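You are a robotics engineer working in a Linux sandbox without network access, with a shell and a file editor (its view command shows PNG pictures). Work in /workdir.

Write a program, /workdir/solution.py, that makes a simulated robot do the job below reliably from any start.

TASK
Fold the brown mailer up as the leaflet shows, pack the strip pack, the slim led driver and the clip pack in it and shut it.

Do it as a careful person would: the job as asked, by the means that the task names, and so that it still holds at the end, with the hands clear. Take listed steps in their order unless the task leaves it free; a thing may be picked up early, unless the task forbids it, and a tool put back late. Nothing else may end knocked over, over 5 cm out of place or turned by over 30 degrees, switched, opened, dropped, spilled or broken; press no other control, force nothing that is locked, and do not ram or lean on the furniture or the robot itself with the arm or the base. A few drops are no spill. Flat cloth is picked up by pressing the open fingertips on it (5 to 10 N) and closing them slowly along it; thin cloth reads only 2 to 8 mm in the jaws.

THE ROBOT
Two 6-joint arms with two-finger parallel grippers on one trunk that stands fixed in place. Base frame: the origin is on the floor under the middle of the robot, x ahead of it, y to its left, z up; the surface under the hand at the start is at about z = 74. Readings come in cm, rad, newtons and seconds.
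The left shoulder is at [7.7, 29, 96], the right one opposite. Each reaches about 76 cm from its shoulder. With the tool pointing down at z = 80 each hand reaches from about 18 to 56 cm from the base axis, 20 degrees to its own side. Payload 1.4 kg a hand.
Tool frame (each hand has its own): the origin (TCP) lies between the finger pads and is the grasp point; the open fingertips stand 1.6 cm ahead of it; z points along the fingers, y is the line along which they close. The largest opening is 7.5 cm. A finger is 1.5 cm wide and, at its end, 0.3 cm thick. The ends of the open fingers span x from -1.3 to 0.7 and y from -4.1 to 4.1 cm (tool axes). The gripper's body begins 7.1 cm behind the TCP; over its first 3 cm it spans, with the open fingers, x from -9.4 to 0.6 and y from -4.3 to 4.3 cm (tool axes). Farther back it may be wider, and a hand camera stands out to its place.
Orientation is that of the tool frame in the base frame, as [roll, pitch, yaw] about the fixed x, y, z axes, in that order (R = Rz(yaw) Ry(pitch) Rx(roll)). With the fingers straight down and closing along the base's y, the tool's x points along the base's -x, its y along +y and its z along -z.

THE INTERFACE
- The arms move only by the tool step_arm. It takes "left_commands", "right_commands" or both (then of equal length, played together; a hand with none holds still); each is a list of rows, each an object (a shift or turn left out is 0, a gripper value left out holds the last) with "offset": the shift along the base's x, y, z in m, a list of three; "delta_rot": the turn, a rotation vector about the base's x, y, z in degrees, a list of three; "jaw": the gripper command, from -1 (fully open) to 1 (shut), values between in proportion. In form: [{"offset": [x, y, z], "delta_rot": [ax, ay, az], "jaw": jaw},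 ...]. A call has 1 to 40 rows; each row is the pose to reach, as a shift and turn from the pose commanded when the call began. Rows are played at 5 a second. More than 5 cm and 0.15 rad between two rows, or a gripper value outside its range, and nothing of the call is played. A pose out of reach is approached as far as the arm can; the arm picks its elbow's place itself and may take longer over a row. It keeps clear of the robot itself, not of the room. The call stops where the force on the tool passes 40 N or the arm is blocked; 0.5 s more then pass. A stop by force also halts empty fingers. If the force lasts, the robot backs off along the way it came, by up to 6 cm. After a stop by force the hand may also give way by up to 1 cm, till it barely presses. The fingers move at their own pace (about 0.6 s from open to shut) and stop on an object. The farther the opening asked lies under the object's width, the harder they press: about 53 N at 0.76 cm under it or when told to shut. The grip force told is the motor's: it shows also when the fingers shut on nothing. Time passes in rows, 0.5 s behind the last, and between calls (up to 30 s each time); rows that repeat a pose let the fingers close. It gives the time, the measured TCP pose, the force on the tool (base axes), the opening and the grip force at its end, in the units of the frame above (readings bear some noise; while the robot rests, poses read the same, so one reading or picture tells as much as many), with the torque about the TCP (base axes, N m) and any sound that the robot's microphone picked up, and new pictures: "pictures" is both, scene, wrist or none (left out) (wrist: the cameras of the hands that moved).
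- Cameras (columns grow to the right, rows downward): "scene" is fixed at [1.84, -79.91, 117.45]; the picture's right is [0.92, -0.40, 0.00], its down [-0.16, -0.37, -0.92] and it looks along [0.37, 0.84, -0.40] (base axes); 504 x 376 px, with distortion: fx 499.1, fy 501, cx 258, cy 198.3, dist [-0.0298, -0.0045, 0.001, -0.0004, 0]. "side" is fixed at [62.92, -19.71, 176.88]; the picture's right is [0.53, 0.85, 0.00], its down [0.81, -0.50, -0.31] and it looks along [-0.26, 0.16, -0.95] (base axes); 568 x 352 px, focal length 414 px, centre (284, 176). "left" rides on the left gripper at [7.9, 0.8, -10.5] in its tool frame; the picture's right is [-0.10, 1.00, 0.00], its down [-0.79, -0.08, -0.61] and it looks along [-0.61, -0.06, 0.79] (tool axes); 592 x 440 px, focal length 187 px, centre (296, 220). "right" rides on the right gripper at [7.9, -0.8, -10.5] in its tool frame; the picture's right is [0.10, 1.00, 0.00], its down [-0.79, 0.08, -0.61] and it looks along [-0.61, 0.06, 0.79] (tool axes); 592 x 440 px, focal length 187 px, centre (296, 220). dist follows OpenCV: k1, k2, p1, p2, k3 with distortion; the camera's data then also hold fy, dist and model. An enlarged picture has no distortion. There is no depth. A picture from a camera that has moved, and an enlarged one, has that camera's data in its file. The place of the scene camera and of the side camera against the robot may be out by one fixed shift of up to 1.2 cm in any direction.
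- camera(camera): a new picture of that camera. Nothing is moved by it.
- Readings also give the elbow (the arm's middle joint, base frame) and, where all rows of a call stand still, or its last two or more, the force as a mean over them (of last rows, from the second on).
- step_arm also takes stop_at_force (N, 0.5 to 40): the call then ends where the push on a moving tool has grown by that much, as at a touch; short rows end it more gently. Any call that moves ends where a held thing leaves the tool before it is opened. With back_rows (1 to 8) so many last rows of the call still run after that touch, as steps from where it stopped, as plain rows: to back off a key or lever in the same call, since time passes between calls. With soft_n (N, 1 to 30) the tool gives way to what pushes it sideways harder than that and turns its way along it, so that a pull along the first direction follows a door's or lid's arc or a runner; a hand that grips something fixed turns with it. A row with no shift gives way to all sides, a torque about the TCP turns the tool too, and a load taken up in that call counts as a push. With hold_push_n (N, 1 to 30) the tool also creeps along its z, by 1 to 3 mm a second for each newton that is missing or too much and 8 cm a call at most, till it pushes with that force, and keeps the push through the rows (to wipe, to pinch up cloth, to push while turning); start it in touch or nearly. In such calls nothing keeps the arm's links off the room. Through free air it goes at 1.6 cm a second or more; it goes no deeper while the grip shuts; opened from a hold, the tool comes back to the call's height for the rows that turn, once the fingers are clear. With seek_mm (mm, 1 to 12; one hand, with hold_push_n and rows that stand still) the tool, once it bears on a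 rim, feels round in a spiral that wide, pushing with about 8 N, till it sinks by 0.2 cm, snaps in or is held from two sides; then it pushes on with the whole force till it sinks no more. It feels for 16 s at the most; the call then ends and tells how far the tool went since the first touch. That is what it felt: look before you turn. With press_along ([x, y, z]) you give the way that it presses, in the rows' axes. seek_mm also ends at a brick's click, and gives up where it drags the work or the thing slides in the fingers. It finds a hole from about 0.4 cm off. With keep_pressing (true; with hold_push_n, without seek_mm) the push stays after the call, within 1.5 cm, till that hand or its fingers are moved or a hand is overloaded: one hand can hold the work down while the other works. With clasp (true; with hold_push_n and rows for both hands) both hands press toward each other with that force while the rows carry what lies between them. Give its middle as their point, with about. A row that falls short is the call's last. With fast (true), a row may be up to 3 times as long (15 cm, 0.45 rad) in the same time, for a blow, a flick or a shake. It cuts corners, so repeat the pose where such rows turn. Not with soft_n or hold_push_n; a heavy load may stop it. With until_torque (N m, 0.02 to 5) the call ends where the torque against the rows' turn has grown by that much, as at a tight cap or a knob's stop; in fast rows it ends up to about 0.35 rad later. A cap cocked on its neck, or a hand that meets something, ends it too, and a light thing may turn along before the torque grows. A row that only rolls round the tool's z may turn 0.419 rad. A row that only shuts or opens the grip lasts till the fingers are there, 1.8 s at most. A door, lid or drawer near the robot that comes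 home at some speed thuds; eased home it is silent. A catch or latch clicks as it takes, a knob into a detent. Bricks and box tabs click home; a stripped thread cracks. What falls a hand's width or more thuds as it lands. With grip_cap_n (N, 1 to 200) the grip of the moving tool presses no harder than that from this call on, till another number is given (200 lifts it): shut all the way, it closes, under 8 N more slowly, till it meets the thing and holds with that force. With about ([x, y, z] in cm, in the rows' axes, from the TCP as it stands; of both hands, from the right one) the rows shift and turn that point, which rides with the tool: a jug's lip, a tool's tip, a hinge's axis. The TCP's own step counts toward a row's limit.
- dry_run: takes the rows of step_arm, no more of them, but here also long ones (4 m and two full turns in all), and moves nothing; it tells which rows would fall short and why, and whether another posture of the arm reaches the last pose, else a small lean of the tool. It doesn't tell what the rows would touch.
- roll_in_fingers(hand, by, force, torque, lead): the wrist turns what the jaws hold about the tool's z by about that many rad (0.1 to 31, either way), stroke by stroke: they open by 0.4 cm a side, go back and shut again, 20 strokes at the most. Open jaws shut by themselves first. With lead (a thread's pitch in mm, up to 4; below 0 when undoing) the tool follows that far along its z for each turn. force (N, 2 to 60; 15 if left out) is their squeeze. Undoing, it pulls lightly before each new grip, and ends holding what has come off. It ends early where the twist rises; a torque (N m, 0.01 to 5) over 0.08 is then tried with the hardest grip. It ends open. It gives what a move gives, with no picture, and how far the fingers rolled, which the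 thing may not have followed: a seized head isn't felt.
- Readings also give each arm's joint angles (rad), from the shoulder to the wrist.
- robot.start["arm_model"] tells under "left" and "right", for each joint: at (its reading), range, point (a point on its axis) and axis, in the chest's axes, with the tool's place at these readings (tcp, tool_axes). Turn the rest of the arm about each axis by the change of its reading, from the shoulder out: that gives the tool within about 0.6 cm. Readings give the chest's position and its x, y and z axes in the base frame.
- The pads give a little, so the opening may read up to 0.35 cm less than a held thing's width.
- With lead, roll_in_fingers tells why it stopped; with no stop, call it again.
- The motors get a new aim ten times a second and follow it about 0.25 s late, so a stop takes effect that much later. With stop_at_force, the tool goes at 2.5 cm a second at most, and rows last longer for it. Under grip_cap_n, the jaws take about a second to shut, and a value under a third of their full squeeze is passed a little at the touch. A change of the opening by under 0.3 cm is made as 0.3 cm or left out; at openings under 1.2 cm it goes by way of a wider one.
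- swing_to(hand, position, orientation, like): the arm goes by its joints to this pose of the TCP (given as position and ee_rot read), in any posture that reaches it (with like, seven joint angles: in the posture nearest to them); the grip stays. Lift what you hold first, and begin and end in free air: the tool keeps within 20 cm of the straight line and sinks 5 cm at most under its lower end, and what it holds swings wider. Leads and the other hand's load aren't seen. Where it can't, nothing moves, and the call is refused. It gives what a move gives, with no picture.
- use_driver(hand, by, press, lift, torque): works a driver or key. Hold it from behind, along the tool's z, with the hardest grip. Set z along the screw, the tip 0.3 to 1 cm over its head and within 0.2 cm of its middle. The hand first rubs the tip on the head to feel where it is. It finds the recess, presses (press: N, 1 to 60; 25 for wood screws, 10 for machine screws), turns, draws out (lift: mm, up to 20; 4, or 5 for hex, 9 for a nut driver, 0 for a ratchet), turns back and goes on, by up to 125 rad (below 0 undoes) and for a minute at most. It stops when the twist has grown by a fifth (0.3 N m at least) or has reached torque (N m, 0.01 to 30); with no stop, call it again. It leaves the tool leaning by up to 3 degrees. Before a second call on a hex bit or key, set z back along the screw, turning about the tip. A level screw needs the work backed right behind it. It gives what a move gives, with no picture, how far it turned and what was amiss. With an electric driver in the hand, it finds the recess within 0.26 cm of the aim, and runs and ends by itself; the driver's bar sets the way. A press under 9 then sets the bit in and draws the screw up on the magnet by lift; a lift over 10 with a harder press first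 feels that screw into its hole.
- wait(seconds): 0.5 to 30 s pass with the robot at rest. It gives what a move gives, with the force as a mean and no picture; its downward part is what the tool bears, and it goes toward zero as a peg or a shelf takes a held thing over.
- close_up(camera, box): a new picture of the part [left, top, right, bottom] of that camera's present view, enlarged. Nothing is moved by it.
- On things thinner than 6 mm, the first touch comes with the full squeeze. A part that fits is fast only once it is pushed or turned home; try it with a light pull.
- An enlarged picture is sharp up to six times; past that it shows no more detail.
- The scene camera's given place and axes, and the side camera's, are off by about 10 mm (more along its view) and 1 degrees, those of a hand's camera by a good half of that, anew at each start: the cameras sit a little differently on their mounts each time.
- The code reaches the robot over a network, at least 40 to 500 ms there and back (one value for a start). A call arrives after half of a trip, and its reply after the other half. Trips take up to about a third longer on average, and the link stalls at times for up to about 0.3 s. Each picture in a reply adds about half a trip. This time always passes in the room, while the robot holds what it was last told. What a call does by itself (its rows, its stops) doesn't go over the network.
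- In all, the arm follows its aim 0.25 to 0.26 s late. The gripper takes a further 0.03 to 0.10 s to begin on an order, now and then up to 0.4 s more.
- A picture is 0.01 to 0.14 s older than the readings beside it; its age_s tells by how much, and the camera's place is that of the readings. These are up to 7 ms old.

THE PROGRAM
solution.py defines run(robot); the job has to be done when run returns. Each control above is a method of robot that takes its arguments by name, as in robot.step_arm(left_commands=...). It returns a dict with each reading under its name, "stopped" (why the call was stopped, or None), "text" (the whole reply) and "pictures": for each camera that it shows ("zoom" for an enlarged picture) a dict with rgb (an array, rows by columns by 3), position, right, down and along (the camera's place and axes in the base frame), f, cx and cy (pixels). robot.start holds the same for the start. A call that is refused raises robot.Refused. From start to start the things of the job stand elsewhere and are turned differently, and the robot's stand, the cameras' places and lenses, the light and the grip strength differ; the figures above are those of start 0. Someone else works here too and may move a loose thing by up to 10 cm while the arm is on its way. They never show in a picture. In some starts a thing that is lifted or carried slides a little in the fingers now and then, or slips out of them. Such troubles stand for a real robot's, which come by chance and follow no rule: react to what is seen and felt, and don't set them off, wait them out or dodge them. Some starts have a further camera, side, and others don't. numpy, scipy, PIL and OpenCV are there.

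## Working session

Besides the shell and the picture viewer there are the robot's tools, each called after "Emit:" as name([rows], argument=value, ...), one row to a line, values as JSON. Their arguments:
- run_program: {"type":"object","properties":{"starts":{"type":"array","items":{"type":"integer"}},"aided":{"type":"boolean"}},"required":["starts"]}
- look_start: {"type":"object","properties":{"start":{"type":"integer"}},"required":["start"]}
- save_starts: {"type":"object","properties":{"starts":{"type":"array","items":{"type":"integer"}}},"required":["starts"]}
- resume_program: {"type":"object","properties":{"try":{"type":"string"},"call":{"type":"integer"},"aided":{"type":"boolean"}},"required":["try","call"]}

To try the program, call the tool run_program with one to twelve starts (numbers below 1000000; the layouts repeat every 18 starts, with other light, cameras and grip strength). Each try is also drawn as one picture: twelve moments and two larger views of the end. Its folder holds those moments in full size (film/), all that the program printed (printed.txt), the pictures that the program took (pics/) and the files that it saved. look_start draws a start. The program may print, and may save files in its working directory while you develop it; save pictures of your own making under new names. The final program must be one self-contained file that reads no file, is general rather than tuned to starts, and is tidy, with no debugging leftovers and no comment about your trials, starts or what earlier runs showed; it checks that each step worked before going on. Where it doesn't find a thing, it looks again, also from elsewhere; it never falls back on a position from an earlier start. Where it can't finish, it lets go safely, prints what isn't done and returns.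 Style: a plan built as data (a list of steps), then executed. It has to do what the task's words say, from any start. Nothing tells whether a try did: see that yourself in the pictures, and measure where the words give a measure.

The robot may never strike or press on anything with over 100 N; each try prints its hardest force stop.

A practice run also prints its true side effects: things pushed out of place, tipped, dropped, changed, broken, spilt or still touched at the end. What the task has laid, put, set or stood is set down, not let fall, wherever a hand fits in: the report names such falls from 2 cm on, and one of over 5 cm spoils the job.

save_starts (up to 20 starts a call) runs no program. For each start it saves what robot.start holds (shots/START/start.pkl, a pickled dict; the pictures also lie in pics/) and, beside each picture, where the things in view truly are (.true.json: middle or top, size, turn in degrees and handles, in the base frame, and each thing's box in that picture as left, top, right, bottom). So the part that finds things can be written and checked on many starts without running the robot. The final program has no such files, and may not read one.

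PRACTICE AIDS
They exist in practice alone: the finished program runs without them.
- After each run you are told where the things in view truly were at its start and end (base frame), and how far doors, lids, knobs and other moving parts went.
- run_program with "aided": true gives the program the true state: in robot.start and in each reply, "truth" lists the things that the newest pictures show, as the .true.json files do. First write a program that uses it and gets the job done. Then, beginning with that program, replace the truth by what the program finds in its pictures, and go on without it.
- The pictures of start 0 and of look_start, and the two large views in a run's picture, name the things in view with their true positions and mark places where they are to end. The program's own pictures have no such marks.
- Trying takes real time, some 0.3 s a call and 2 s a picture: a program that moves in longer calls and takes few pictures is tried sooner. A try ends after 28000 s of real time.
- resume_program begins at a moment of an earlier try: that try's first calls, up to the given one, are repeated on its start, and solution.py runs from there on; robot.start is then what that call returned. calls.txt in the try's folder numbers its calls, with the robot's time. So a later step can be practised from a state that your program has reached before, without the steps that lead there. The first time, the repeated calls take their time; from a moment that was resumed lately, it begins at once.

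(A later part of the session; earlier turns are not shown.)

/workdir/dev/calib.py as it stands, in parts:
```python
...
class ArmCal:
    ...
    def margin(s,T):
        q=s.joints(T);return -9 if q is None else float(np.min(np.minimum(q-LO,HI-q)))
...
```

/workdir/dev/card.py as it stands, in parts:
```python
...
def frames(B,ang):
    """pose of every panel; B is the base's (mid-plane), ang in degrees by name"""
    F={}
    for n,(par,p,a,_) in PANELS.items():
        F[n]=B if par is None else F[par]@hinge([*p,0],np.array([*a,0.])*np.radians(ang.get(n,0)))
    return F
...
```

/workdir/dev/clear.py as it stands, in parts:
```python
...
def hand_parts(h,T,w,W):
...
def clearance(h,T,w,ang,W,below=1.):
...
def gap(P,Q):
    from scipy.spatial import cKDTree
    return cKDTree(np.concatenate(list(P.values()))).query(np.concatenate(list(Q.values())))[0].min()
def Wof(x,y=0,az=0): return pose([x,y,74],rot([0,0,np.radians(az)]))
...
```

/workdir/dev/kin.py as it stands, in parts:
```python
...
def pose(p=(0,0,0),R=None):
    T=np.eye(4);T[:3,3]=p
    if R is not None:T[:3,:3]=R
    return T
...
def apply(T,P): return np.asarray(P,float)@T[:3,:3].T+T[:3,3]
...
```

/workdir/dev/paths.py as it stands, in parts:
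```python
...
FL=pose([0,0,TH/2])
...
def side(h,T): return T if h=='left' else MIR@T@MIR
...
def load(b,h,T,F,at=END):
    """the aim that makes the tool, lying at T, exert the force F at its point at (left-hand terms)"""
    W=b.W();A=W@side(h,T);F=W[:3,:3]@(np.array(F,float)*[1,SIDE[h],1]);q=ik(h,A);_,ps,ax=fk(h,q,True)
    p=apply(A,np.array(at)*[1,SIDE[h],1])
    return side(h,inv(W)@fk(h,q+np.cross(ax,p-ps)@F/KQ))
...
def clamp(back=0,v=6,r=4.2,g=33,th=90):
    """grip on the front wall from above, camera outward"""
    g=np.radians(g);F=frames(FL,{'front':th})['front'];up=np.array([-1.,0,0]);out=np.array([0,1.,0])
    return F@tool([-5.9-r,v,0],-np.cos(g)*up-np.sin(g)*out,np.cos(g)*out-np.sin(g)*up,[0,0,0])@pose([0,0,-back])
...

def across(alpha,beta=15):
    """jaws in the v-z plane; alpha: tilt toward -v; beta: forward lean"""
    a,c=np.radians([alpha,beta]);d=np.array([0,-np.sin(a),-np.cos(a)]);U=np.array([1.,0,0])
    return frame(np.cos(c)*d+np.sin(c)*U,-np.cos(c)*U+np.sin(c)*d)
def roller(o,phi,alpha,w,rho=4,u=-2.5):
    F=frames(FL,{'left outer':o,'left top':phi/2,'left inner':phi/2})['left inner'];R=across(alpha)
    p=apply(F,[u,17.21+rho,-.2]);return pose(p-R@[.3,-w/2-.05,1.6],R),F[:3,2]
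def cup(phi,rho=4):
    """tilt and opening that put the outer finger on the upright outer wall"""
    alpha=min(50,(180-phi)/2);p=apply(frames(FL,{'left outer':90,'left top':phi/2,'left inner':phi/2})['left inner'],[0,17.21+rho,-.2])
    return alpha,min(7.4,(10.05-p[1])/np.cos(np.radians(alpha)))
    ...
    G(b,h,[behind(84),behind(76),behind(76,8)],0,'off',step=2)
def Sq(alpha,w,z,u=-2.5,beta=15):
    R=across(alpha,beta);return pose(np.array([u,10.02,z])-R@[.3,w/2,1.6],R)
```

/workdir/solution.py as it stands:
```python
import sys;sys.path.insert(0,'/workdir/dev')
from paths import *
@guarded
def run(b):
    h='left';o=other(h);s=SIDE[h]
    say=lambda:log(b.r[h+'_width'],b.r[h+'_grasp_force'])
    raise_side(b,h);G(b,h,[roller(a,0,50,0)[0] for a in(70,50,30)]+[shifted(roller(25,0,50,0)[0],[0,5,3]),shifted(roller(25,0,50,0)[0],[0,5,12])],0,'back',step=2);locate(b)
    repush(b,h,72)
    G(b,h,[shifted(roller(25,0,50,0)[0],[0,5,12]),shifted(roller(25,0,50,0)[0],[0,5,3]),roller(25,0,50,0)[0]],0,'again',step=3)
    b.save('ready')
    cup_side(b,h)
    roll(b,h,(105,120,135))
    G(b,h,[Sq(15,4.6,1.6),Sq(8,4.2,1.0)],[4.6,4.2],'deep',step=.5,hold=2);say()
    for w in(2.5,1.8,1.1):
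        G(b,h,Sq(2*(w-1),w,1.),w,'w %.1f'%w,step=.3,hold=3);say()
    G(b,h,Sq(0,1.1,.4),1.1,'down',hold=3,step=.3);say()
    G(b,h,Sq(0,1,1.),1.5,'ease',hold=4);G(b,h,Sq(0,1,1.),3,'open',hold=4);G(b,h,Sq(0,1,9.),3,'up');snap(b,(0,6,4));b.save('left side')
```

```bash
cd /workdir && cat > tmp/t1.py <<'EOF'
import sys;sys.path.insert(0,'/workdir/dev')
from paths import *
from clear import *
def rl(o,phi,alpha,w,rho,u,beta):
    F=frames(FL,{'left outer':o,'left top':phi/2,'left inner':phi/2})['left inner'];R=across(alpha,beta)
    p=apply(F,[u,17.21+rho,-.2]);return pose(p-R@[.3,-w/2-.05,1.6],R)
ears={k:90 for k in NAMES if 'ear' in k}
for x in(40,44):
  W=Wof(x);C=hand_parts('right',side('right',clamp()),.3,W)
  for u,beta in((-2.5,15),(-2.5,28),(-1,35)):
    print('x',x,'u',u,'beta',beta)
    for o,phi,al,w,T in [(o,phi,al,w,rl(o,phi,al,w,4,u,beta)) for o,phi,al,w in((60,0,50,0),(90,40,50,4.4),(90,90,*cup(90)),(90,135,*cup(135)))]+[(90,150,8,4.2,Sq(8,4.2,1,u,beta)),(90,180,0,1,Sq(0,1,1,u,beta))]:
        A={**ears,'back':92,'front':90,'left outer':o,'left top':phi/2,'left inner':phi/2}
        c,P=clearance('left',T,w,A,W,2.5)
        print('  ',o,phi,'m %.2f'%margin('left',W@T),'gap %.1f'%gap(P,C),' '.join('%s/%s %.1f'%(a[-5:],b,d) for (a,b),d in sorted(c.items(),key=lambda k:k[1]) if a in('lid','tuck','left wing','back','front') and d<2)[:150])
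EOF
python3 tmp/t1.py
```

```text
x 40 u -2.5 beta 15
   60 0 m 0.70 gap 17.0 
   90 40 m 0.75 gap 8.6  wing/fin- 0.5  wing/rail 1.3
   90 90 m 0.76 gap 8.6  wing/fin- 0.1  wing/rail 0.4 lid/fin- 1.1
   90 135 m 0.92 gap 7.9 lid/fin- 0.2  wing/fin- 0.2  wing/fin+ 0.3 lid/rail 0.5  wing/rail 0.5 tuck/j5 1.1 tuck/rail 1.9
   90 150 m 1.06 gap 6.3 tuck/j5 -0.0 lid/fin- 0.3  wing/fin+ 0.3 lid/rail 0.5  wing/rail 0.6 lid/j5 0.6  wing/fin- 1.4 front/fin- 1.5  wing/j5 1.7 front/fin+ 1.8
   90 180 m 1.12 gap 6.4 tuck/j5 -0.1 lid/j5 0.2 lid/fin- 0.3  wing/fin+ 0.3  wing/fin- 0.3 lid/rail 0.6  wing/rail 0.6 lid/fin+ 1.2 front/fin- 1.3 front/fin+ 1.4  wing/j5 1.6
x 40 u -2.5 beta 28
   60 0 m 0.51 gap 17.0 
   90 40 m 0.50 gap 8.6 
   90 90 m 0.52 gap 8.5 
   90 135 m 0.68 gap 7.9 front/fin- 1.3
   90 150 m 0.83 gap 6.2 front/fin- 0.1 front/fin+ 1.0 front/rail 1.2
   90 180 m 0.88 gap 5.9 front/fin- -0.1 front/fin+ 0.3 front/rail 1.1
x 40 u -1 beta 35
   60 0 m 0.44 gap 17.1 
   90 40 m 0.45 gap 8.8 
   90 90 m 0.48 gap 8.3 
   90 135 m 0.63 gap 7.9 front/fin- 2.0
   90 150 m 0.77 gap 6.2 front/fin- 0.5 front/rail 0.5 front/fin+ 1.2
   90 180 m 0.82 gap 6.2 front/fin- 0.2 front/rail 0.4 front/fin+ 0.4
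x 44 u -2.5 beta 15
   60 0 m 0.70 gap 17.0 
   90 40 m 0.79 gap 8.6  wing/fin- 0.5  wing/rail 1.3
   90 90 m 0.89 gap 8.6  wing/fin- 0.1  wing/rail 0.4 lid/fin- 1.1
   90 135 m 1.10 gap 7.9 lid/fin- 0.2  wing/fin- 0.2  wing/fin+ 0.3 lid/rail 0.5  wing/rail 0.5 tuck/j5 1.2 tuck/rail 1.9
   90 150 m 1.17 gap 6.3 tuck/j5 -0.1 lid/fin- 0.3  wing/fin+ 0.3 lid/j5 0.5 lid/rail 0.5  wing/rail 0.6  wing/fin- 1.4 front/fin- 1.5  wing/j5 1.6 front/fin+ 1.8
   90 180 m 1.08 gap 6.6 tuck/j5 -0.1 lid/j5 0.0 lid/fin- 0.3  wing/fin+ 0.3  wing/fin- 0.3 lid/rail 0.6  wing/rail 0.6 lid/fin+ 1.2 front/fin- 1.3  wing/j5 1.4 front/fin+ 1.4
x 44 u -2.5 beta 28
   60 0 m 0.68 gap 17.0 
   90 40 m 0.67 gap 8.6 
   90 90 m 0.69 gap 8.5 
   90 135 m 0.84 gap 7.9 front/fin- 1.3
   90 150 m 0.98 gap 6.2 front/fin- 0.1 front/fin+ 1.0 front/rail 1.2
   90 180 m 1.03 gap 6.3 front/fin- -0.1 front/fin+ 0.3 front/rail 1.1
x 44 u -1 beta 35
   60 0 m 0.61 gap 17.1 
   90 40 m 0.62 gap 8.8 
   90 90 m 0.65 gap 8.3 
   90 135 m 0.79 gap 7.9 front/fin- 2.0
   90 150 m 0.92 gap 6.2 front/fin- 0.5 front/rail 0.5 front/fin+ 1.2
   90 180 m 0.96 gap 6.3 front/fin- 0.2 front/rail 0.4 front/fin+ 0.4
```

```bash
cd /workdir && sed -i "s/def across(alpha,beta=15)/def across(alpha,beta=26)/; s/def roller(o,phi,alpha,w,rho=4,u=-2.5)/def roller(o,phi,alpha,w,rho=4,u=-1.5)/; s/def Sq(alpha,w,z,u=-2.5,beta=15)/def Sq(alpha,w,z,u=-1.5,beta=26)/" dev/paths.py && python3 - <<'EOF'
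s=open('solution.py').read().split('\n')
s=[l for l in s if not any(k in l for k in('raise_side','repush','again',"'ready'"))]
open('solution.py','w').write('\n'.join(s))
EOF
python3 dev/mock.py 247.6
```

```text
mock time 23 []
```

Emit:
resume_program(try="058_start2", call=98, aided=true)

```text
start 2: the program ran to its end; ended at 274 s after 14 calls; force stops 0; side effects: mailer front is still touched; mailer left inner is still touched; picture: runs/059_start2/film.png
truly, at the start (base frame, cm): brown mailer middle [36.3, 6.1, 74.1], turned -97.0 degrees; strip pack middle [26.1, -25.4, 74.8], turned -113.0 degrees; brown mailer inside top [36.7, 6.0, 74.3], turned -97.0 degrees; slim led driver middle [41.6, 39.9, 74.9], turned -89.0 degrees; clip pack middle [58.9, 34.8, 74.8], turned 174.0 degrees; brown mailer right front ear middle [25.9, -4.9, 74.1], turned to -0.0 degrees (shut 90.0, open 0.0); blue plug middle [26.3, 65.8, 74.7], turned -90.0 degrees; brown mailer right outer wall middle [34.8, -7.0, 74.1], turned to -0.0 degrees (shut 90.0, open 0.0); brown mailer right wall top middle [34.4, -10.7, 74.1], turned to 0.0 degrees (shut 90.0, open 0.0); brown mailer right inner wall middle [33.9, -14.3, 74.1], turned to 0.0 degrees (shut 90.0, open 0.0); brown mailer front wall middle [27.2, 7.1, 74.1], turned to 0.0 degrees (shut 90.0, open 0.0); blue test lead middle [40.7, 65.7, 74.3]; brown mailer right back ear middle [44.0, -7.0, 74.1], turned to 0.0 degrees (shut 90.0, open 0.0); brown mailer back wall middle [45.5, 5.0, 74.1], turned to -0.0 degrees (shut 90.0, open 0.0); brown mailer left front ear middle [28.7, 19.2, 74.1], turned to -0.0 degrees (shut 90.0, open 0.0); brown mailer right lid wing middle [53.3, -7.2,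 74.1], turned to 0.0 degrees (shut 90.0, open 0.0)
truly, at the end (base frame, cm): brown mailer middle [40.8, 0.1, 74.3], turned -92.0 degrees; strip pack middle [25.9, -26.6, 74.8], turned -119.0 degrees; brown mailer inside top [41.2, 0.1, 74.5], turned -92.0 degrees; slim led driver middle [41.6, 39.9, 74.9], turned -89.0 degrees; clip pack middle [58.9, 34.8, 74.8], turned 174.0 degrees; brown mailer left inner wall middle [41.2, 9.8, 81.8], turned to 66.3 degrees (shut 90.0, open 0.0); brown mailer right front ear middle [37.1, -9.2, 77.4], turned to 91.4 degrees (shut 90.0, open 0.0); brown mailer left wall top middle [41.3, 13.1, 80.8], turned to 39.1 degrees (shut 90.0, open 0.0); brown mailer front wall middle [34.8, 0.3, 77.7], turned to 88.7 degrees (shut 90.0, open 0.0); brown mailer left front ear middle [37.8, 9.7, 77.8], turned to 89.5 degrees (shut 90.0, open 0.0); brown mailer left outer wall middle [41.2, 11.6, 77.5], turned to 60.6 degrees (shut 90.0, open 0.0); brown mailer left back ear middle [44.8, 9.5, 78.1], turned to 89.0 degrees (shut 90.0, open 0.0); brown mailer right outer wall middle [40.3, -13.0, 74.1], turned to 1.2 degrees (shut 90.0, open 0.0); brown mailer right back ear middle [44.1, -9.5, 77.7], turned to 90.7 degrees (shut 90.0, open 0.0); brown mailer left lid wing middle [48.5, 10.8, 87.0], turned to 4.4 degrees (shut 90.0, open 0.0); brown mailer right wall top middle [40.1, -16.7, 74.2], turned to 0.0 degrees (shut 90.0, open 0.0)
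truly, parts that move: brown mailer right front ear turns from 90 (shut) to 0 (open) degrees: -0 at the start, -0 to 91.5 on the way, 91.4 at the end; brown mailer right outer wall turns from 90 (shut) to 0 (open) degrees: -0 at the start, -0 to 1.2 on the way, 1.2 at the end; brown mailer right wall top turns from 90 (shut) to 0 (open) degrees: 0 at the start, 0 to 0 on the way, 0 at the end; brown mailer right inner wall turns from 90 (shut) to 0 (open) degrees: 0 at the start, 0 to 0 on the way, -0 at the end; brown mailer front wall turns from 90 (shut) to 0 (open) degrees: 0 at the start, 0 to 89.7 on the way, 88.7 at the end; brown mailer right back ear turns from 90 (shut) to 0 (open) degrees: 0 at the start, 0 to 90.8 on the way, 90.7 at the end; brown mailer back wall turns from 90 (shut) to 0 (open) degrees: -0 at the start, -0 to 92.3 on the way, 82.5 at the end; brown mailer left front ear turns from 90 (shut) to 0 (open) degrees: -0 at the start, -0 to 92.2 on the way, 89.5 at the end
```

```bash
cd /workdir && ./L 235 | tail -n +4
```

```text
outer #99 t=251.1 left [-1.49, 10.17, 11.44] lag [0.01, 0.39, -0.39] F [-0.2, 0.7, -1.6] box [0.3, -0.5, 0.1] -2.0 0 {'Linner': 3, 'Rfe': 91, 'Ltop': 4, 'front': 89, 'Lfe': 92, 'Louter': 85, 'Rbe': 91, 'Lwing': 4, 'Lbe': 90}
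cup #100 t=254.1 left [-1.54, 7.85, 4.97] lag [0.12, -0.57, 0.62] F [-0.3, 0.9, 1.1] box [0.3, -0.5, 0.1] -2.0 0 {'Lfe': 92, 'Ltop': 69, 'Louter': 90, 'Rfe': 91, 'Linner': 17, 'front': 89, 'Lbe': 94, 'Rbe': 91, 'Lwing': 4}
roll 135 #101 t=256.4 left [-1.12, 7.75, 3.93] lag [0.18, -0.48, 0.25] F [-0.5, 0.7, 1.8] box [0.3, -0.4, 0.1] -2.0 0 {'Lfe': 92, 'Ltop': 71, 'Louter': 90, 'Linner': 62, 'Rfe': 91, 'front': 89, 'Lbe': 94, 'Rbe': 91, 'Lwing': 4, 'back':
3.97 1.0
deep #102 t=259.3 left [-1.01, 7.57, 1.59] lag [0.3, -0.38, 0.2] F [-2.2, 1.3, 2.6] box [0.3, -0.4, 0.1] -2.0 0 {'Lfe': 92, 'Linner': 79, 'Louter': 88, 'Rfe': 91, 'Ltop': 70, 'front': 89, 'Lbe': 89, 'Rbe': 91, 'back': 81}
4.31 0.4
w 2.5 #103 t=261.2 left [-1.05, 8.37, 1.3] lag [0.26, -0.41, 0.14] F [-2.3, 1.4, 2.4] box [0.3, -0.4, 0.1] -2.0 0 {'Lfe': 90, 'Linner': 96, 'Louter': 89, 'Rfe': 91, 'Ltop': 68, 'Lbe': 89, 'front': 89, 'Rbe': 91, 'back': 82}
2.6 0.5
w 1.8 #104 t=262.9 left [-1.06, 8.69, 1.26] lag [0.24, -0.44, 0.14] F [-0.5, 1.0, 1.6] box [0.3, -0.4, 0.1] -2.0 0 {'Lfe': 90, 'Louter': 89, 'Linner': 102, 'Rfe': 91, 'Ltop': 69, 'Lbe': 89, 'front': 89, 'Rbe': 91, 'back': 82}
1.83 1.2
w 1.1 #105 t=265.2 left [-1.13, 9.11, 1.17] lag [0.17, -0.36, 0.07] F [0.7, -0.5, 1.2] box [0.3, -0.3, 0.1] -2.0 0 {'Lfe': 90, 'Louter': 90, 'Linner': 111, 'Rfe': 91, 'Ltop': 68, 'Lbe': 90, 'front': 89, 'Rbe': 91, 'back': 82}
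1.08 1.2
down #106 t=267.1 left [-1.09, 9.11, 0.72] lag [0.21, -0.36, 0.23] F [0.2, 0.0, 3.5] box [0.3, -0.3, 0.1] -2.0 0 {'Lfe': 90, 'Louter': 90, 'Linner': 112, 'Rfe': 91, 'Ltop': 66, 'Lbe': 90, 'front': 89, 'Rbe': 91, 'back': 82}
1.08 0.8
ease #107 t=268.8 left [-1.23, 9.23, 0.92] lag [0.08, -0.29, -0.17] F [0.3, -0.7, -3.1] box [0.2, -0.2, 0.2] -1.0 0 {'Lfe': 90, 'Louter': 90, 'Linner': 111, 'Rfe': 91, 'Ltop': 65, 'Lbe': 90, 'front': 89, 'Rbe': 91, 'back': 82}
open #108 t=270.8 left [-1.26, 9.17, 0.96] lag [0.05, -0.35, -0.13] F [-0.0, -0.5, -1.3] box [0.2, -0.2, 0.1] -1.0 0 {'Lfe': 90, 'Louter': 89, 'Linner': 105, 'Rfe': 91, 'Ltop': 65, 'Lbe': 89, 'front': 89, 'Rbe': 91, 'back': 82}
up #109 t=272.3 left [-1.51, 9.47, 8.78] lag [-0.21, -0.05, -0.32] F [0.0, -0.8, -2.4] box [0.2, 0.3, 0.3] 0.0 1 {'Linner': 66, 'Rfe': 91, 'Ltop': 39, 'front': 89, 'Lfe': 90, 'Louter': 61, 'Lbe': 89, 'Rbe': 91, 'Lwing': 4}
SAVED left side call 112 t 274.2
```

```bash
cd /workdir && cat > TR <<'EOF'
#!/usr/bin/env python3
# angles per call in the newest run: TR name name ...
import sys,glob,os,pickle
d=max(glob.glob('/workdir/runs/*/'),key=os.path.getmtime);f=open(d+'trace.pkl','rb')
while True:
    try: n,c,r=pickle.load(f)
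    except EOFError: break
    T={t['name'].replace('brown mailer ',''):t.get('now') for t in r.get('truth',[])}
    print(n,r['clock'],[T.get(k) for k in sys.argv[1:]],len(T))
EOF
chmod +x TR; ./TR 'back wall' 'lid' 'left lid wing' 'left wall top' 'left inner wall'; python3 - <<'EOF'
import pickle
f=open('/workdir/runs/059_start2/trace.pkl','rb');n,c,r=pickle.load(f);n,c,r=pickle.load(f)
for t in r['truth']:
    if any(k in t['name'] for k in('wing','back ear','lid')): print(t)
EOF
```

```text
99 251.1 [None, None, 4.4, 4.0, 3.4] 16
100 254.1 [None, None, 4.4, 68.7, 16.6] 16
101 256.4 [80.9, None, 4.4, 71.0, 61.9] 16
102 259.3 [81.2, None, None, 70.3, 79.1] 16
103 261.2 [81.5, None, None, 68.3, 96.3] 16
104 262.9 [81.8, None, None, 68.9, 102.4] 16
105 265.2 [82.1, None, None, 67.7, 110.8] 16
106 267.1 [82.4, None, None, 66.2, 112.4] 16
107 268.8 [82.5, None, None, 65.2, 110.9] 16
108 270.8 [82.5, None, None, 64.8, 104.7] 16
109 272.3 [None, None, 4.4, 39.1, 66.3] 16
{'name': 'brown mailer left back ear', 'centre': [45.4, 8.3, 77.8], 'handles': [[43.3, 8.3, 77.7]], 'moves': 'turns', 'axis': [0.17, -0.01, 0.98], 'pivot': [48.1, 8.2, 77.5], 'now': 93.9, 'shut_open': [90.0, 0.0]}
{'name': 'brown mailer right back ear', 'centre': [44.1, -10.5, 77.8], 'handles': [[42.0, -10.3, 77.8]], 'moves': 'turns', 'axis': [-0.17, 0.01, -0.98], 'pivot': [46.7, -10.7, 77.5], 'now': 90.7, 'shut_open': [90.0, 0.0]}
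{'name': 'brown mailer left lid wing', 'centre': [49.6, 9.8, 86.5], 'handles': [[49.9, 12.3, 87.6]], 'moves': 'turns', 'axis': [0.19, -0.01, 0.98], 'pivot': [49.6, 7.3, 86.2], 'now': 4.4, 'shut_open': [90.0, 0.0]}
```

```bash
cd /workdir && ls && ls runs | tail -10 && cat solution.py
```

```text
L
P
TR
dev
pics
runs
shots
solution.py
start0
states
tmp
050_start2
051_start2
052_start2
053_start2
054_start2
055_start2
056_start2
057_start2
058_start2
059_start2
import sys;sys.path.insert(0,'/workdir/dev')
from paths import *
@guarded
def run(b):
    h='left';o=other(h);s=SIDE[h]
    say=lambda:log(b.r[h+'_width'],b.r[h+'_grasp_force'])
    cup_side(b,h)
    roll(b,h,(105,120,135))
    G(b,h,[Sq(15,4.6,1.6),Sq(8,4.2,1.0)],[4.6,4.2],'deep',step=.5,hold=2);say()
    for w in(2.5,1.8,1.1):
        G(b,h,Sq(2*(w-1),w,1.),w,'w %.1f'%w,step=.3,hold=3);say()
    G(b,h,Sq(0,1.1,.4),1.1,'down',hold=3,step=.3);say()
    G(b,h,Sq(0,1,1.),1.5,'ease',hold=4);G(b,h,Sq(0,1,1.),3,'open',hold=4);G(b,h,Sq(0,1,9.),3,'up');snap(b,(0,6,4));b.save('left side')
```

```bash
cd /workdir && wc -l dev/*.py && cat dev/paths.py
```

```text
   52 dev/calib.py
  111 dev/card.py
   75 dev/clear.py
   64 dev/kin.py
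   26 dev/mock.py
   95 dev/mot.py
  194 dev/paths.py
  127 dev/rig.py
  744 total
from rig import *
from card import frames
FL=pose([0,0,TH/2])
def panel(name,**ang): return frames(FL,{k.replace('_',' '):v for k,v in ang.items()})[name]
MIR=np.diag([1.,-1,1,1])
def side(h,T): return T if h=='left' else MIR@T@MIR
def ear(th,ep): return frames(FL,{'back':th,'left back ear':ep})['left back ear']
def thin(th,ep,d=2.6,u=9.3,g=0,back=0):
    g=np.radians(g);return ear(th,ep)@tool([u,9.49+d,0],[-np.sin(g),-np.cos(g),0],[-np.cos(g),np.sin(g),0])@pose([0,0,-back])
def wedge(p,tilt,w,yaw=0):
    """camera-up tool; p is the upper corner of the rear finger's end"""
    return tool(p,lean(-90+yaw,tilt),UP,at=[.6,w/2*np.sign(frame(lean(-90+yaw,tilt),UP)[0,1]),1.6])
def on_ear(th,ep,r,d,off): return apply(ear(th,ep),[5.9+r,9.49+d,-off])
def pinch(th,ep,g=40,r=4.8,d=1.8,back=0):
    g=np.radians(g);return ear(th,ep)@tool([5.9+r,9.49+d,0],[-np.sin(g),-np.cos(g),0],[np.cos(g),-np.sin(g),0])@pose([0,0,-back])
def holder(u,v,z,az=-50,tilt=18,x=90): return tool([u,v,z],lean(az,tilt),hz(x))
def other(h): return 'right' if h=='left' else 'left'
def press(b,h,u,v,depth=.8,**k):
    H=lambda z:side(h,holder(u,v,z,**k))
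    b.go(**{h:[H(9),H(1)]},jaw={h:1},step=3);b.go(**{h:H(-depth)},step=1);b.tell('hold',h)
def G(b,h,poses,w=None,tag=None,**k):
    if np.ndim(poses)==2: poses=[poses]
    if w is not None: k['jaw']={h:jawof(np.array(w,float))}
    r=b.go(**{h:[side(h,T) for T in poses]},**k)
    if tag: b.tell(tag,h)
    return r
def rel(b,x,y,az): return inv(b.W())@pose([x,y,74],rot([0,0,np.radians(az)]))
def snap(b,P=(3,0,6),size=45,cam='scene'): zoom_on(b,cam,apply(b.W(),P),size)
def guarded(f):
    def run(robot):
        b=Rig(robot)
        try: f(b)
        except Short: log('ABORT');b.tell('at','left','right');snap(b)
    return run
def bear(b,h,H,N=26):
    """H(z): holder pose with its tip at height z"""
    G(b,h,H(-.6),step=1,hold=1);z=-.6
    for i in range(2):
        F=b.r.get(h+'_mean force',b.r[h+'_force'])[2];lag=apply(b.now(h),END)[2]-z
        if abs(F-N)<3: break
        z-=np.clip((N-F)*lag/max(F,5),-.5,.8);G(b,h,H(z),step=1,hold=1)
    b.tell('bear',h)
KQ=np.array([330,340,320,15,14,10.5])*100
def load(b,h,T,F,at=END):
    """the aim that makes the tool, lying at T, exert the force F at its point at (left-hand terms)"""
    W=b.W();A=W@side(h,T);F=W[:3,:3]@(np.array(F,float)*[1,SIDE[h],1]);q=ik(h,A);_,ps,ax=fk(h,q,True)
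    p=apply(A,np.array(at)*[1,SIDE[h],1])
    return side(h,inv(W)@fk(h,q+np.cross(ax,p-ps)@F/KQ))
def bear(b,h,H,F=(0,0,-27)):
    """H(z): holder pose with its tip at height z"""
    G(b,h,[H(.3),load(b,h,H(.15),[0,0,-8]),load(b,h,H(.15),F)],step=1,hold=1);b.tell('bear',h)
def pry(b,h,P,az,R,top,x=180,N=9,w=2.,tilt=50,k=.07):
    """friction lift (left-hand terms); P: point of the hinge, az: outward direction, R: reach of the panel; k: N per degree"""
    e=hz(az);P=np.array([*P,.135]);s=-np.sign(frame(lean(az+180,tilt),hz(x))[2,1]);edge=[.08,s*w/2,1.6]
    def at(th,N,r=R,lift=1):
        z=lean(az+180,tilt-max(0,th-20));a=np.radians(th)
        d=e*np.cos(a)+UP*np.sin(a);n=UP*np.cos(a)-e*np.sin(a)
        return load(b,h,tool(P+r*d,z,hz(x),edge),-N*d+lift*k*max(th,0)*n,edge)
    F=lambda p:lower(p,lean(az+180,tilt),hz(x),w)
    G(b,h,[F(P+(R+1.5)*e+5*UP)],w,step=4)
    G(b,h,[F(P+(R+.8)*e+.7*UP),F(P+(R+.8)*e-.2*UP)],step=1.5)
    G(b,h,[F(P+(R-.3)*e-.15*UP),at(-6,N)],step=.3,tag='push')
    G(b,h,[at(th,N) for th in range(0,top+1,5)],step=.4,tag='top')
    G(b,h,[at(top-15,0,R,0),at(top-20,0,R+1.5,0)],step=.5,tag='off')
def pad(az,tilt,lat=0,flip=1):
    """tool axes for a finger pad that faces azimuth az, tilted up by tilt; lat: lean along the pad, toward tool x"""
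    t,l=np.radians([tilt,lat]);e=hz(az);n=e*np.cos(t)+UP*np.sin(t);z=e*np.sin(t)-UP*np.cos(t);x=flip*np.cross(UP,e)
    return frame(z*np.cos(l)-x*np.sin(l),x),n
def at_pad(p,az,tilt,w,lat=0,flip=1):
    R,n=pad(az,tilt,lat,flip);edge=np.array([.08+.4*np.sign(lat),-np.sign(R[:,1]@n)*w/2,1.6])
    return pose(np.asarray(p,float)-R@edge,R),edge
def catch(b,h,P,az,R,lat=0,flip=1,w=2.,N=6,tilt=10):
    """puts the pad against the cut edge of a flat panel; returns the table's height as the hand finds it"""
    e=hz(az);P=np.array([*P,0.]);T=lambda r,z:at_pad(P+r*e+z*UP,az+180,tilt,w,lat,flip)[0];edge=at_pad(P,az+180,tilt,w,lat,flip)[1]
    G(b,h,[T(R+1,4)],w,step=4);G(b,h,[T(R+.7,.8),T(R+.7,-.3)],step=1,hold=1)
    z=apply(side(h,b.now(h)),edge)[2];Fz=b.r.get(h+'_mean force',b.r[h+'_force'])[2];log('table',round(z,2),Fz)
    G(b,h,[T(R+.7,z-.05),T(R-.5,z-.05),load(b,h,T(R-.3,z-.05),-N*e,edge)],step=.4,hold=1,tag='caught')
    return z
def fear(th,ep): return frames(FL,{'front':th,'left front ear':ep})['left front ear']
def pinchF(th,ep,g=42,r=4.2,d=2.2,back=0,off=0):
    g=np.radians(g);return fear(th,ep)@tool([-5.9-r,9.49+d,off],[np.sin(g),-np.cos(g),0],[-np.cos(g),-np.sin(g),0],[0,0,0])@pose([0,0,-back])
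def lift_ear(b,h,u,top,g,w=4.,N=6):
    """pries the ear at u up to top degrees and ends with the lower pad flat under it, leaning by g"""
    P=(u,9.49);z=catch(b,h,P,90,5.56,0,-1,w,N,14)
    def L(th,r=5.3,N=N):
        a=np.radians(th);d=np.array([0,np.cos(a),np.sin(a)]);n=np.array([0,-np.sin(a),np.cos(a)]);t=th/top
        T,edge=at_pad(np.array([*P,z])+r*d,-90,14+(90-top-14)*t,w,g*t*t,-1)
        return load(b,h,T,-N*(1-.6*t)*d+min(.3*th,1.5)*n,edge)
    G(b,h,[L(th) for th in (3,7,12)],step=.3,tag='lifted')
    G(b,h,[L(th) for th in np.linspace(18,top,6)],step=.5,tag='top')
def grip(wall,th,ep,g,r,d,cam,back=0,off=0):
    """pose on the left ear of a wall; cam=1: camera toward the wall's top"""
    s=1 if wall=='back' else -1;up=np.array([s,0,0.]);out=np.array([0,1.,0]);g=np.radians(g)
    F=frames(FL,{wall:th,'left %s ear'%wall:ep})['left %s ear'%wall]
    return F@tool([s*(5.9+r),9.49+d,off],-np.sin(g)*up-np.cos(g)*out,cam*(np.cos(g)*up-np.sin(g)*out),[0,0,0])@pose([0,0,-back])
def earframe(wall,th,ep): return frames(FL,{wall:th,'left %s ear'%wall:ep})['left %s ear'%wall]
def sweep(wall,th,ep,az,tilt,x,rho=4.5,r=1.4,off=.35):
    s=1 if wall=='back' else -1;F=earframe(wall,th,ep)
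    return tool(apply(F,[s*(5.9+r),9.49+rho,-off]),lean(az,tilt),hz(x)),F[:3,2]
SWEEP={'back':([-30,20,60,100,135,165],[[-90,38,200,2.4],[-90,38,215,2.2],[-88,36,242,1.6],[-65,33,250,1.4],[-54,35,258,1.4],[-41,41,258,1.4]]),
       'front':([-30,20,60,100,135,165],[[-70,34,240,2.2],[-70,34,240,2.0],[-80,32,250,1.6],[-86,27,255,1.4],[-92,27,255,1.4],[-100,25,255,1.4]])}
def swept(wall,th,ep,off=.35,rho=4.5):
    e,v=SWEEP[wall];az,tilt,x,r=[np.interp(ep,e,c) for c in np.transpose(v)];return sweep(wall,th,ep,az,tilt,x,rho,r,off)
def clamp(back=0,v=6,r=4.2,g=33,th=90):
    """grip on the front wall from above, camera outward"""
    g=np.radians(g);F=frames(FL,{'front':th})['front'];up=np.array([-1.,0,0]);out=np.array([0,1.,0])
    return F@tool([-5.9-r,v,0],-np.cos(g)*up-np.sin(g)*out,np.cos(g)*out-np.sin(g)*up,[0,0,0])@pose([0,0,-back])
def fold_ear(b,h,wall,th,ep0,top=165):
    def L(ep):
        T,n=swept(wall,th,ep);return load(b,h,T,n*max(0,.8+.024*ep))
    S=swept(wall,th,ep0-18)[0]
    G(b,h,[shifted(S,[0,7,6]),shifted(S,[0,3,.5])],0,step=3)
    G(b,h,[S]+[L(e) for e in np.arange(ep0,100,15)],0,wall+' ear half',step=1.3)
    G(b,h,[L(e) for e in np.linspace(110,top,5)],0,wall+' ear top',step=1.2,hold=2)
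    G(b,h,[swept(wall,th,e)[0] for e in (140,115,90,65)]+[shifted(swept(wall,th,65)[0],[0,3,6])],0,wall+' ear off',step=2)
def carry(b,o,x,y,az,F=8):
    M=rel(b,x,y,az);b.go(**{o:[side(o,clamp()),M@side(o,clamp())]},step=1.5,hold=1);b.B=b.B@M
    G(b,o,shifted(clamp(),[0,0,-.3]),0,'carried',hold=1)

def across(alpha,beta=26):
    """jaws in the v-z plane; alpha: tilt toward -v; beta: forward lean"""
    a,c=np.radians([alpha,beta]);d=np.array([0,-np.sin(a),-np.cos(a)]);U=np.array([1.,0,0])
    return frame(np.cos(c)*d+np.sin(c)*U,-np.cos(c)*U+np.sin(c)*d)
def roller(o,phi,alpha,w,rho=4,u=-1.5):
    F=frames(FL,{'left outer':o,'left top':phi/2,'left inner':phi/2})['left inner'];R=across(alpha)
    p=apply(F,[u,17.21+rho,-.2]);return pose(p-R@[.3,-w/2-.05,1.6],R),F[:3,2]
def cup(phi,rho=4):
    """tilt and opening that put the outer finger on the upright outer wall"""
    alpha=min(50,(180-phi)/2);p=apply(frames(FL,{'left outer':90,'left top':phi/2,'left inner':phi/2})['left inner'],[0,17.21+rho,-.2])
    return alpha,min(7.4,(10.05-p[1])/np.cos(np.radians(alpha)))
def behind(th,back=0,r=11):
    """shut finger lying behind the left wing, its straight edge on it"""
    return tool(apply(frames(FL,{'back':th})['left wing'],[5.9+r,12,-.14]),lean(-80,65),hz(180),[.6,0,1.6])@pose([0,0,-back])
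def raise_side(b,h):
    o=other(h)
    def L(oo,phi,al,w,F):
        T,n=roller(oo,phi,al,w);return load(b,h,T,F*n,[.3,-w/2,1.6])
    S=lambda v,z:pose(np.array([-2.5,v,z])-across(50)@END,across(50))
    b.go(**{o:side(o,shifted(clamp(),[0,0,2.5])),h:side(h,S(27,6))},jaw={h:1},step=3)
    G(b,h,[S(26,.9),S(22,.9)],0,'under',step=1.3)
    b.go(**{o:side(o,shifted(clamp(),[0,0,-.3])),h:side(h,roller(18,0,50,0)[0])},step=1)
    G(b,h,[L(a,0,50,0,1.2+a/60) for a in(30,45,60,75,90)],0,'outer',step=1.5,hold=1)
def cup_side(b,h):
    def L(oo,phi,al,w,F):
        T,n=roller(oo,phi,al,w);return load(b,h,T,F*n,[.3,-w/2,1.6])
    G(b,h,[L(a,0,50,0,1.2+a/60) for a in(45,60,75,90)],0,'outer',step=1.5,hold=1)
    ws=[2,4.4];P=[L(90,20,50,2,3.5),L(90,40,50,4.4,4)]
    for phi in(60,75,90): al,w=cup(phi);ws.append(w+.4);P.append(L(90,phi,al,w+.4,3))
    G(b,h,P,ws,'cup',step=1,hold=1)
def roll(b,h,part):
    ws=[cup(p)[1] for p in part];G(b,h,[roller(90,p,*cup(p))[0] for p in part],ws,'roll %d'%part[-1],step=.6,hold=2);log(b.r[h+'_width'],b.r[h+'_grasp_force'])
def lidback(th,back=0,r=16.5,v=6.5):
    return tool(apply(frames(FL,{'back':th})['lid'],[5.9+r,v,-.14]),lean(-80,65),hz(180),[.6,0,1.6])@pose([0,0,-back])
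def GG(b,f,args,w=None,tag=None,**k):
    """both hands, mirrored; f(h,*a) gives the pose in left-hand terms"""
    if w is not None: k['jaw']={h:jawof(np.array(w,float)) for h in SIDE}
    r=b.go(**{h:[side(h,f(h,*a)) for a in args] for h in SIDE},**k)
    if tag: b.tell(tag,'left','right')
def tilted(tau): return hinge([5.9,0,.135],[0,np.radians(tau),0])
def airclamp(tau,mis,back=0):
    """clamp on the front wall of the tilted blank; the jaws stand mis degrees steeper than the wall"""
    T=tilted(tau)@clamp(th=0);return hinge(T[:3,3],[0,np.radians(mis),0])@T@pose([0,0,-back])
def need(b,h,lo=.12,hi=1.):
    w=b.r[h+'_width'];log('width',w,b.r[h+'_grasp_force'])
    if not lo<w<hi: raise Short()
def scoop(th,u,z,w):
    """clamp's axes for a wall at th; the lower fingertip's edge at (u, z)"""
    R=clamp(th=th)[:3,:3];return pose(np.array([u,5.2,z])-R@[.08,-np.sign(R[2,1])*w/2,1.6],R)
def touch_down(b,h,T,F=7,most=3):
    b.go(**{h:shifted(T,[0,0,-most])},step=.25,opts={'stop_at_force':F});b.tell('down',h);return b.now(h)
def settle(b,h,T,n=1,dz=0):
    """aims beyond T (left-hand terms) by what the hand lags"""
    T=side(h,T)
    for i in range(n):
        N,A=b.now(h),b.aim(h);R=T[:3,:3]@N[:3,:3].T;p=A[:3,3]+T[:3,3]-N[:3,3];p[2]=T[2,3]+dz
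        b.go(**{h:pose(p,R@A[:3,:3])},step=.6,hold=1)
    b.tell('settled',h);b.held=b.aim(h)
def carry(b,o,x,y,az):
    M=rel(b,x,y,az);A=b.aim(o);b.go(**{o:[shifted(A,[0,0,.4]),shifted(M@A,[0,0,.4]),M@A]},step=1.5,hold=1);b.B=b.B@M;b.tell('carried',o)
def raise_side(b,h):
    o=other(h);A=b.aim(o)
    def L(oo,phi,al,w,F):
        T,n=roller(oo,phi,al,w);return load(b,h,T,F*n,[.3,-w/2,1.6])
    S=lambda v,z:pose(np.array([-2.5,v,z])-across(50)@END,across(50))
    b.go(**{o:shifted(A,[0,0,2.8]),h:side(h,S(27,6))},jaw={h:1},step=3)
    G(b,h,[S(26,.9),S(22,.9)],0,'under',step=1.3)
    b.go(**{o:A,h:side(h,roller(18,0,50,0)[0])},step=1)
    G(b,h,[L(a,0,50,0,1.2+a/60) for a in(30,45,60,75,90)],0,'outer',step=1.5,hold=1)
def repush(b,h,th0):
    G(b,h,[shifted(behind(th0-14,7),[-4,3,0]),behind(th0-14,6),behind(th0-14)],0,'behind',step=3)
    G(b,h,[behind(t) for t in(80,95)],0,'up',step=1.5,hold=1)
    G(b,h,[behind(84),behind(76),behind(76,8)],0,'off',step=2)
def Sq(alpha,w,z,u=-1.5,beta=26):
    R=across(alpha,beta);return pose(np.array([u,10.02,z])-R@[.3,w/2,1.6],R)
```

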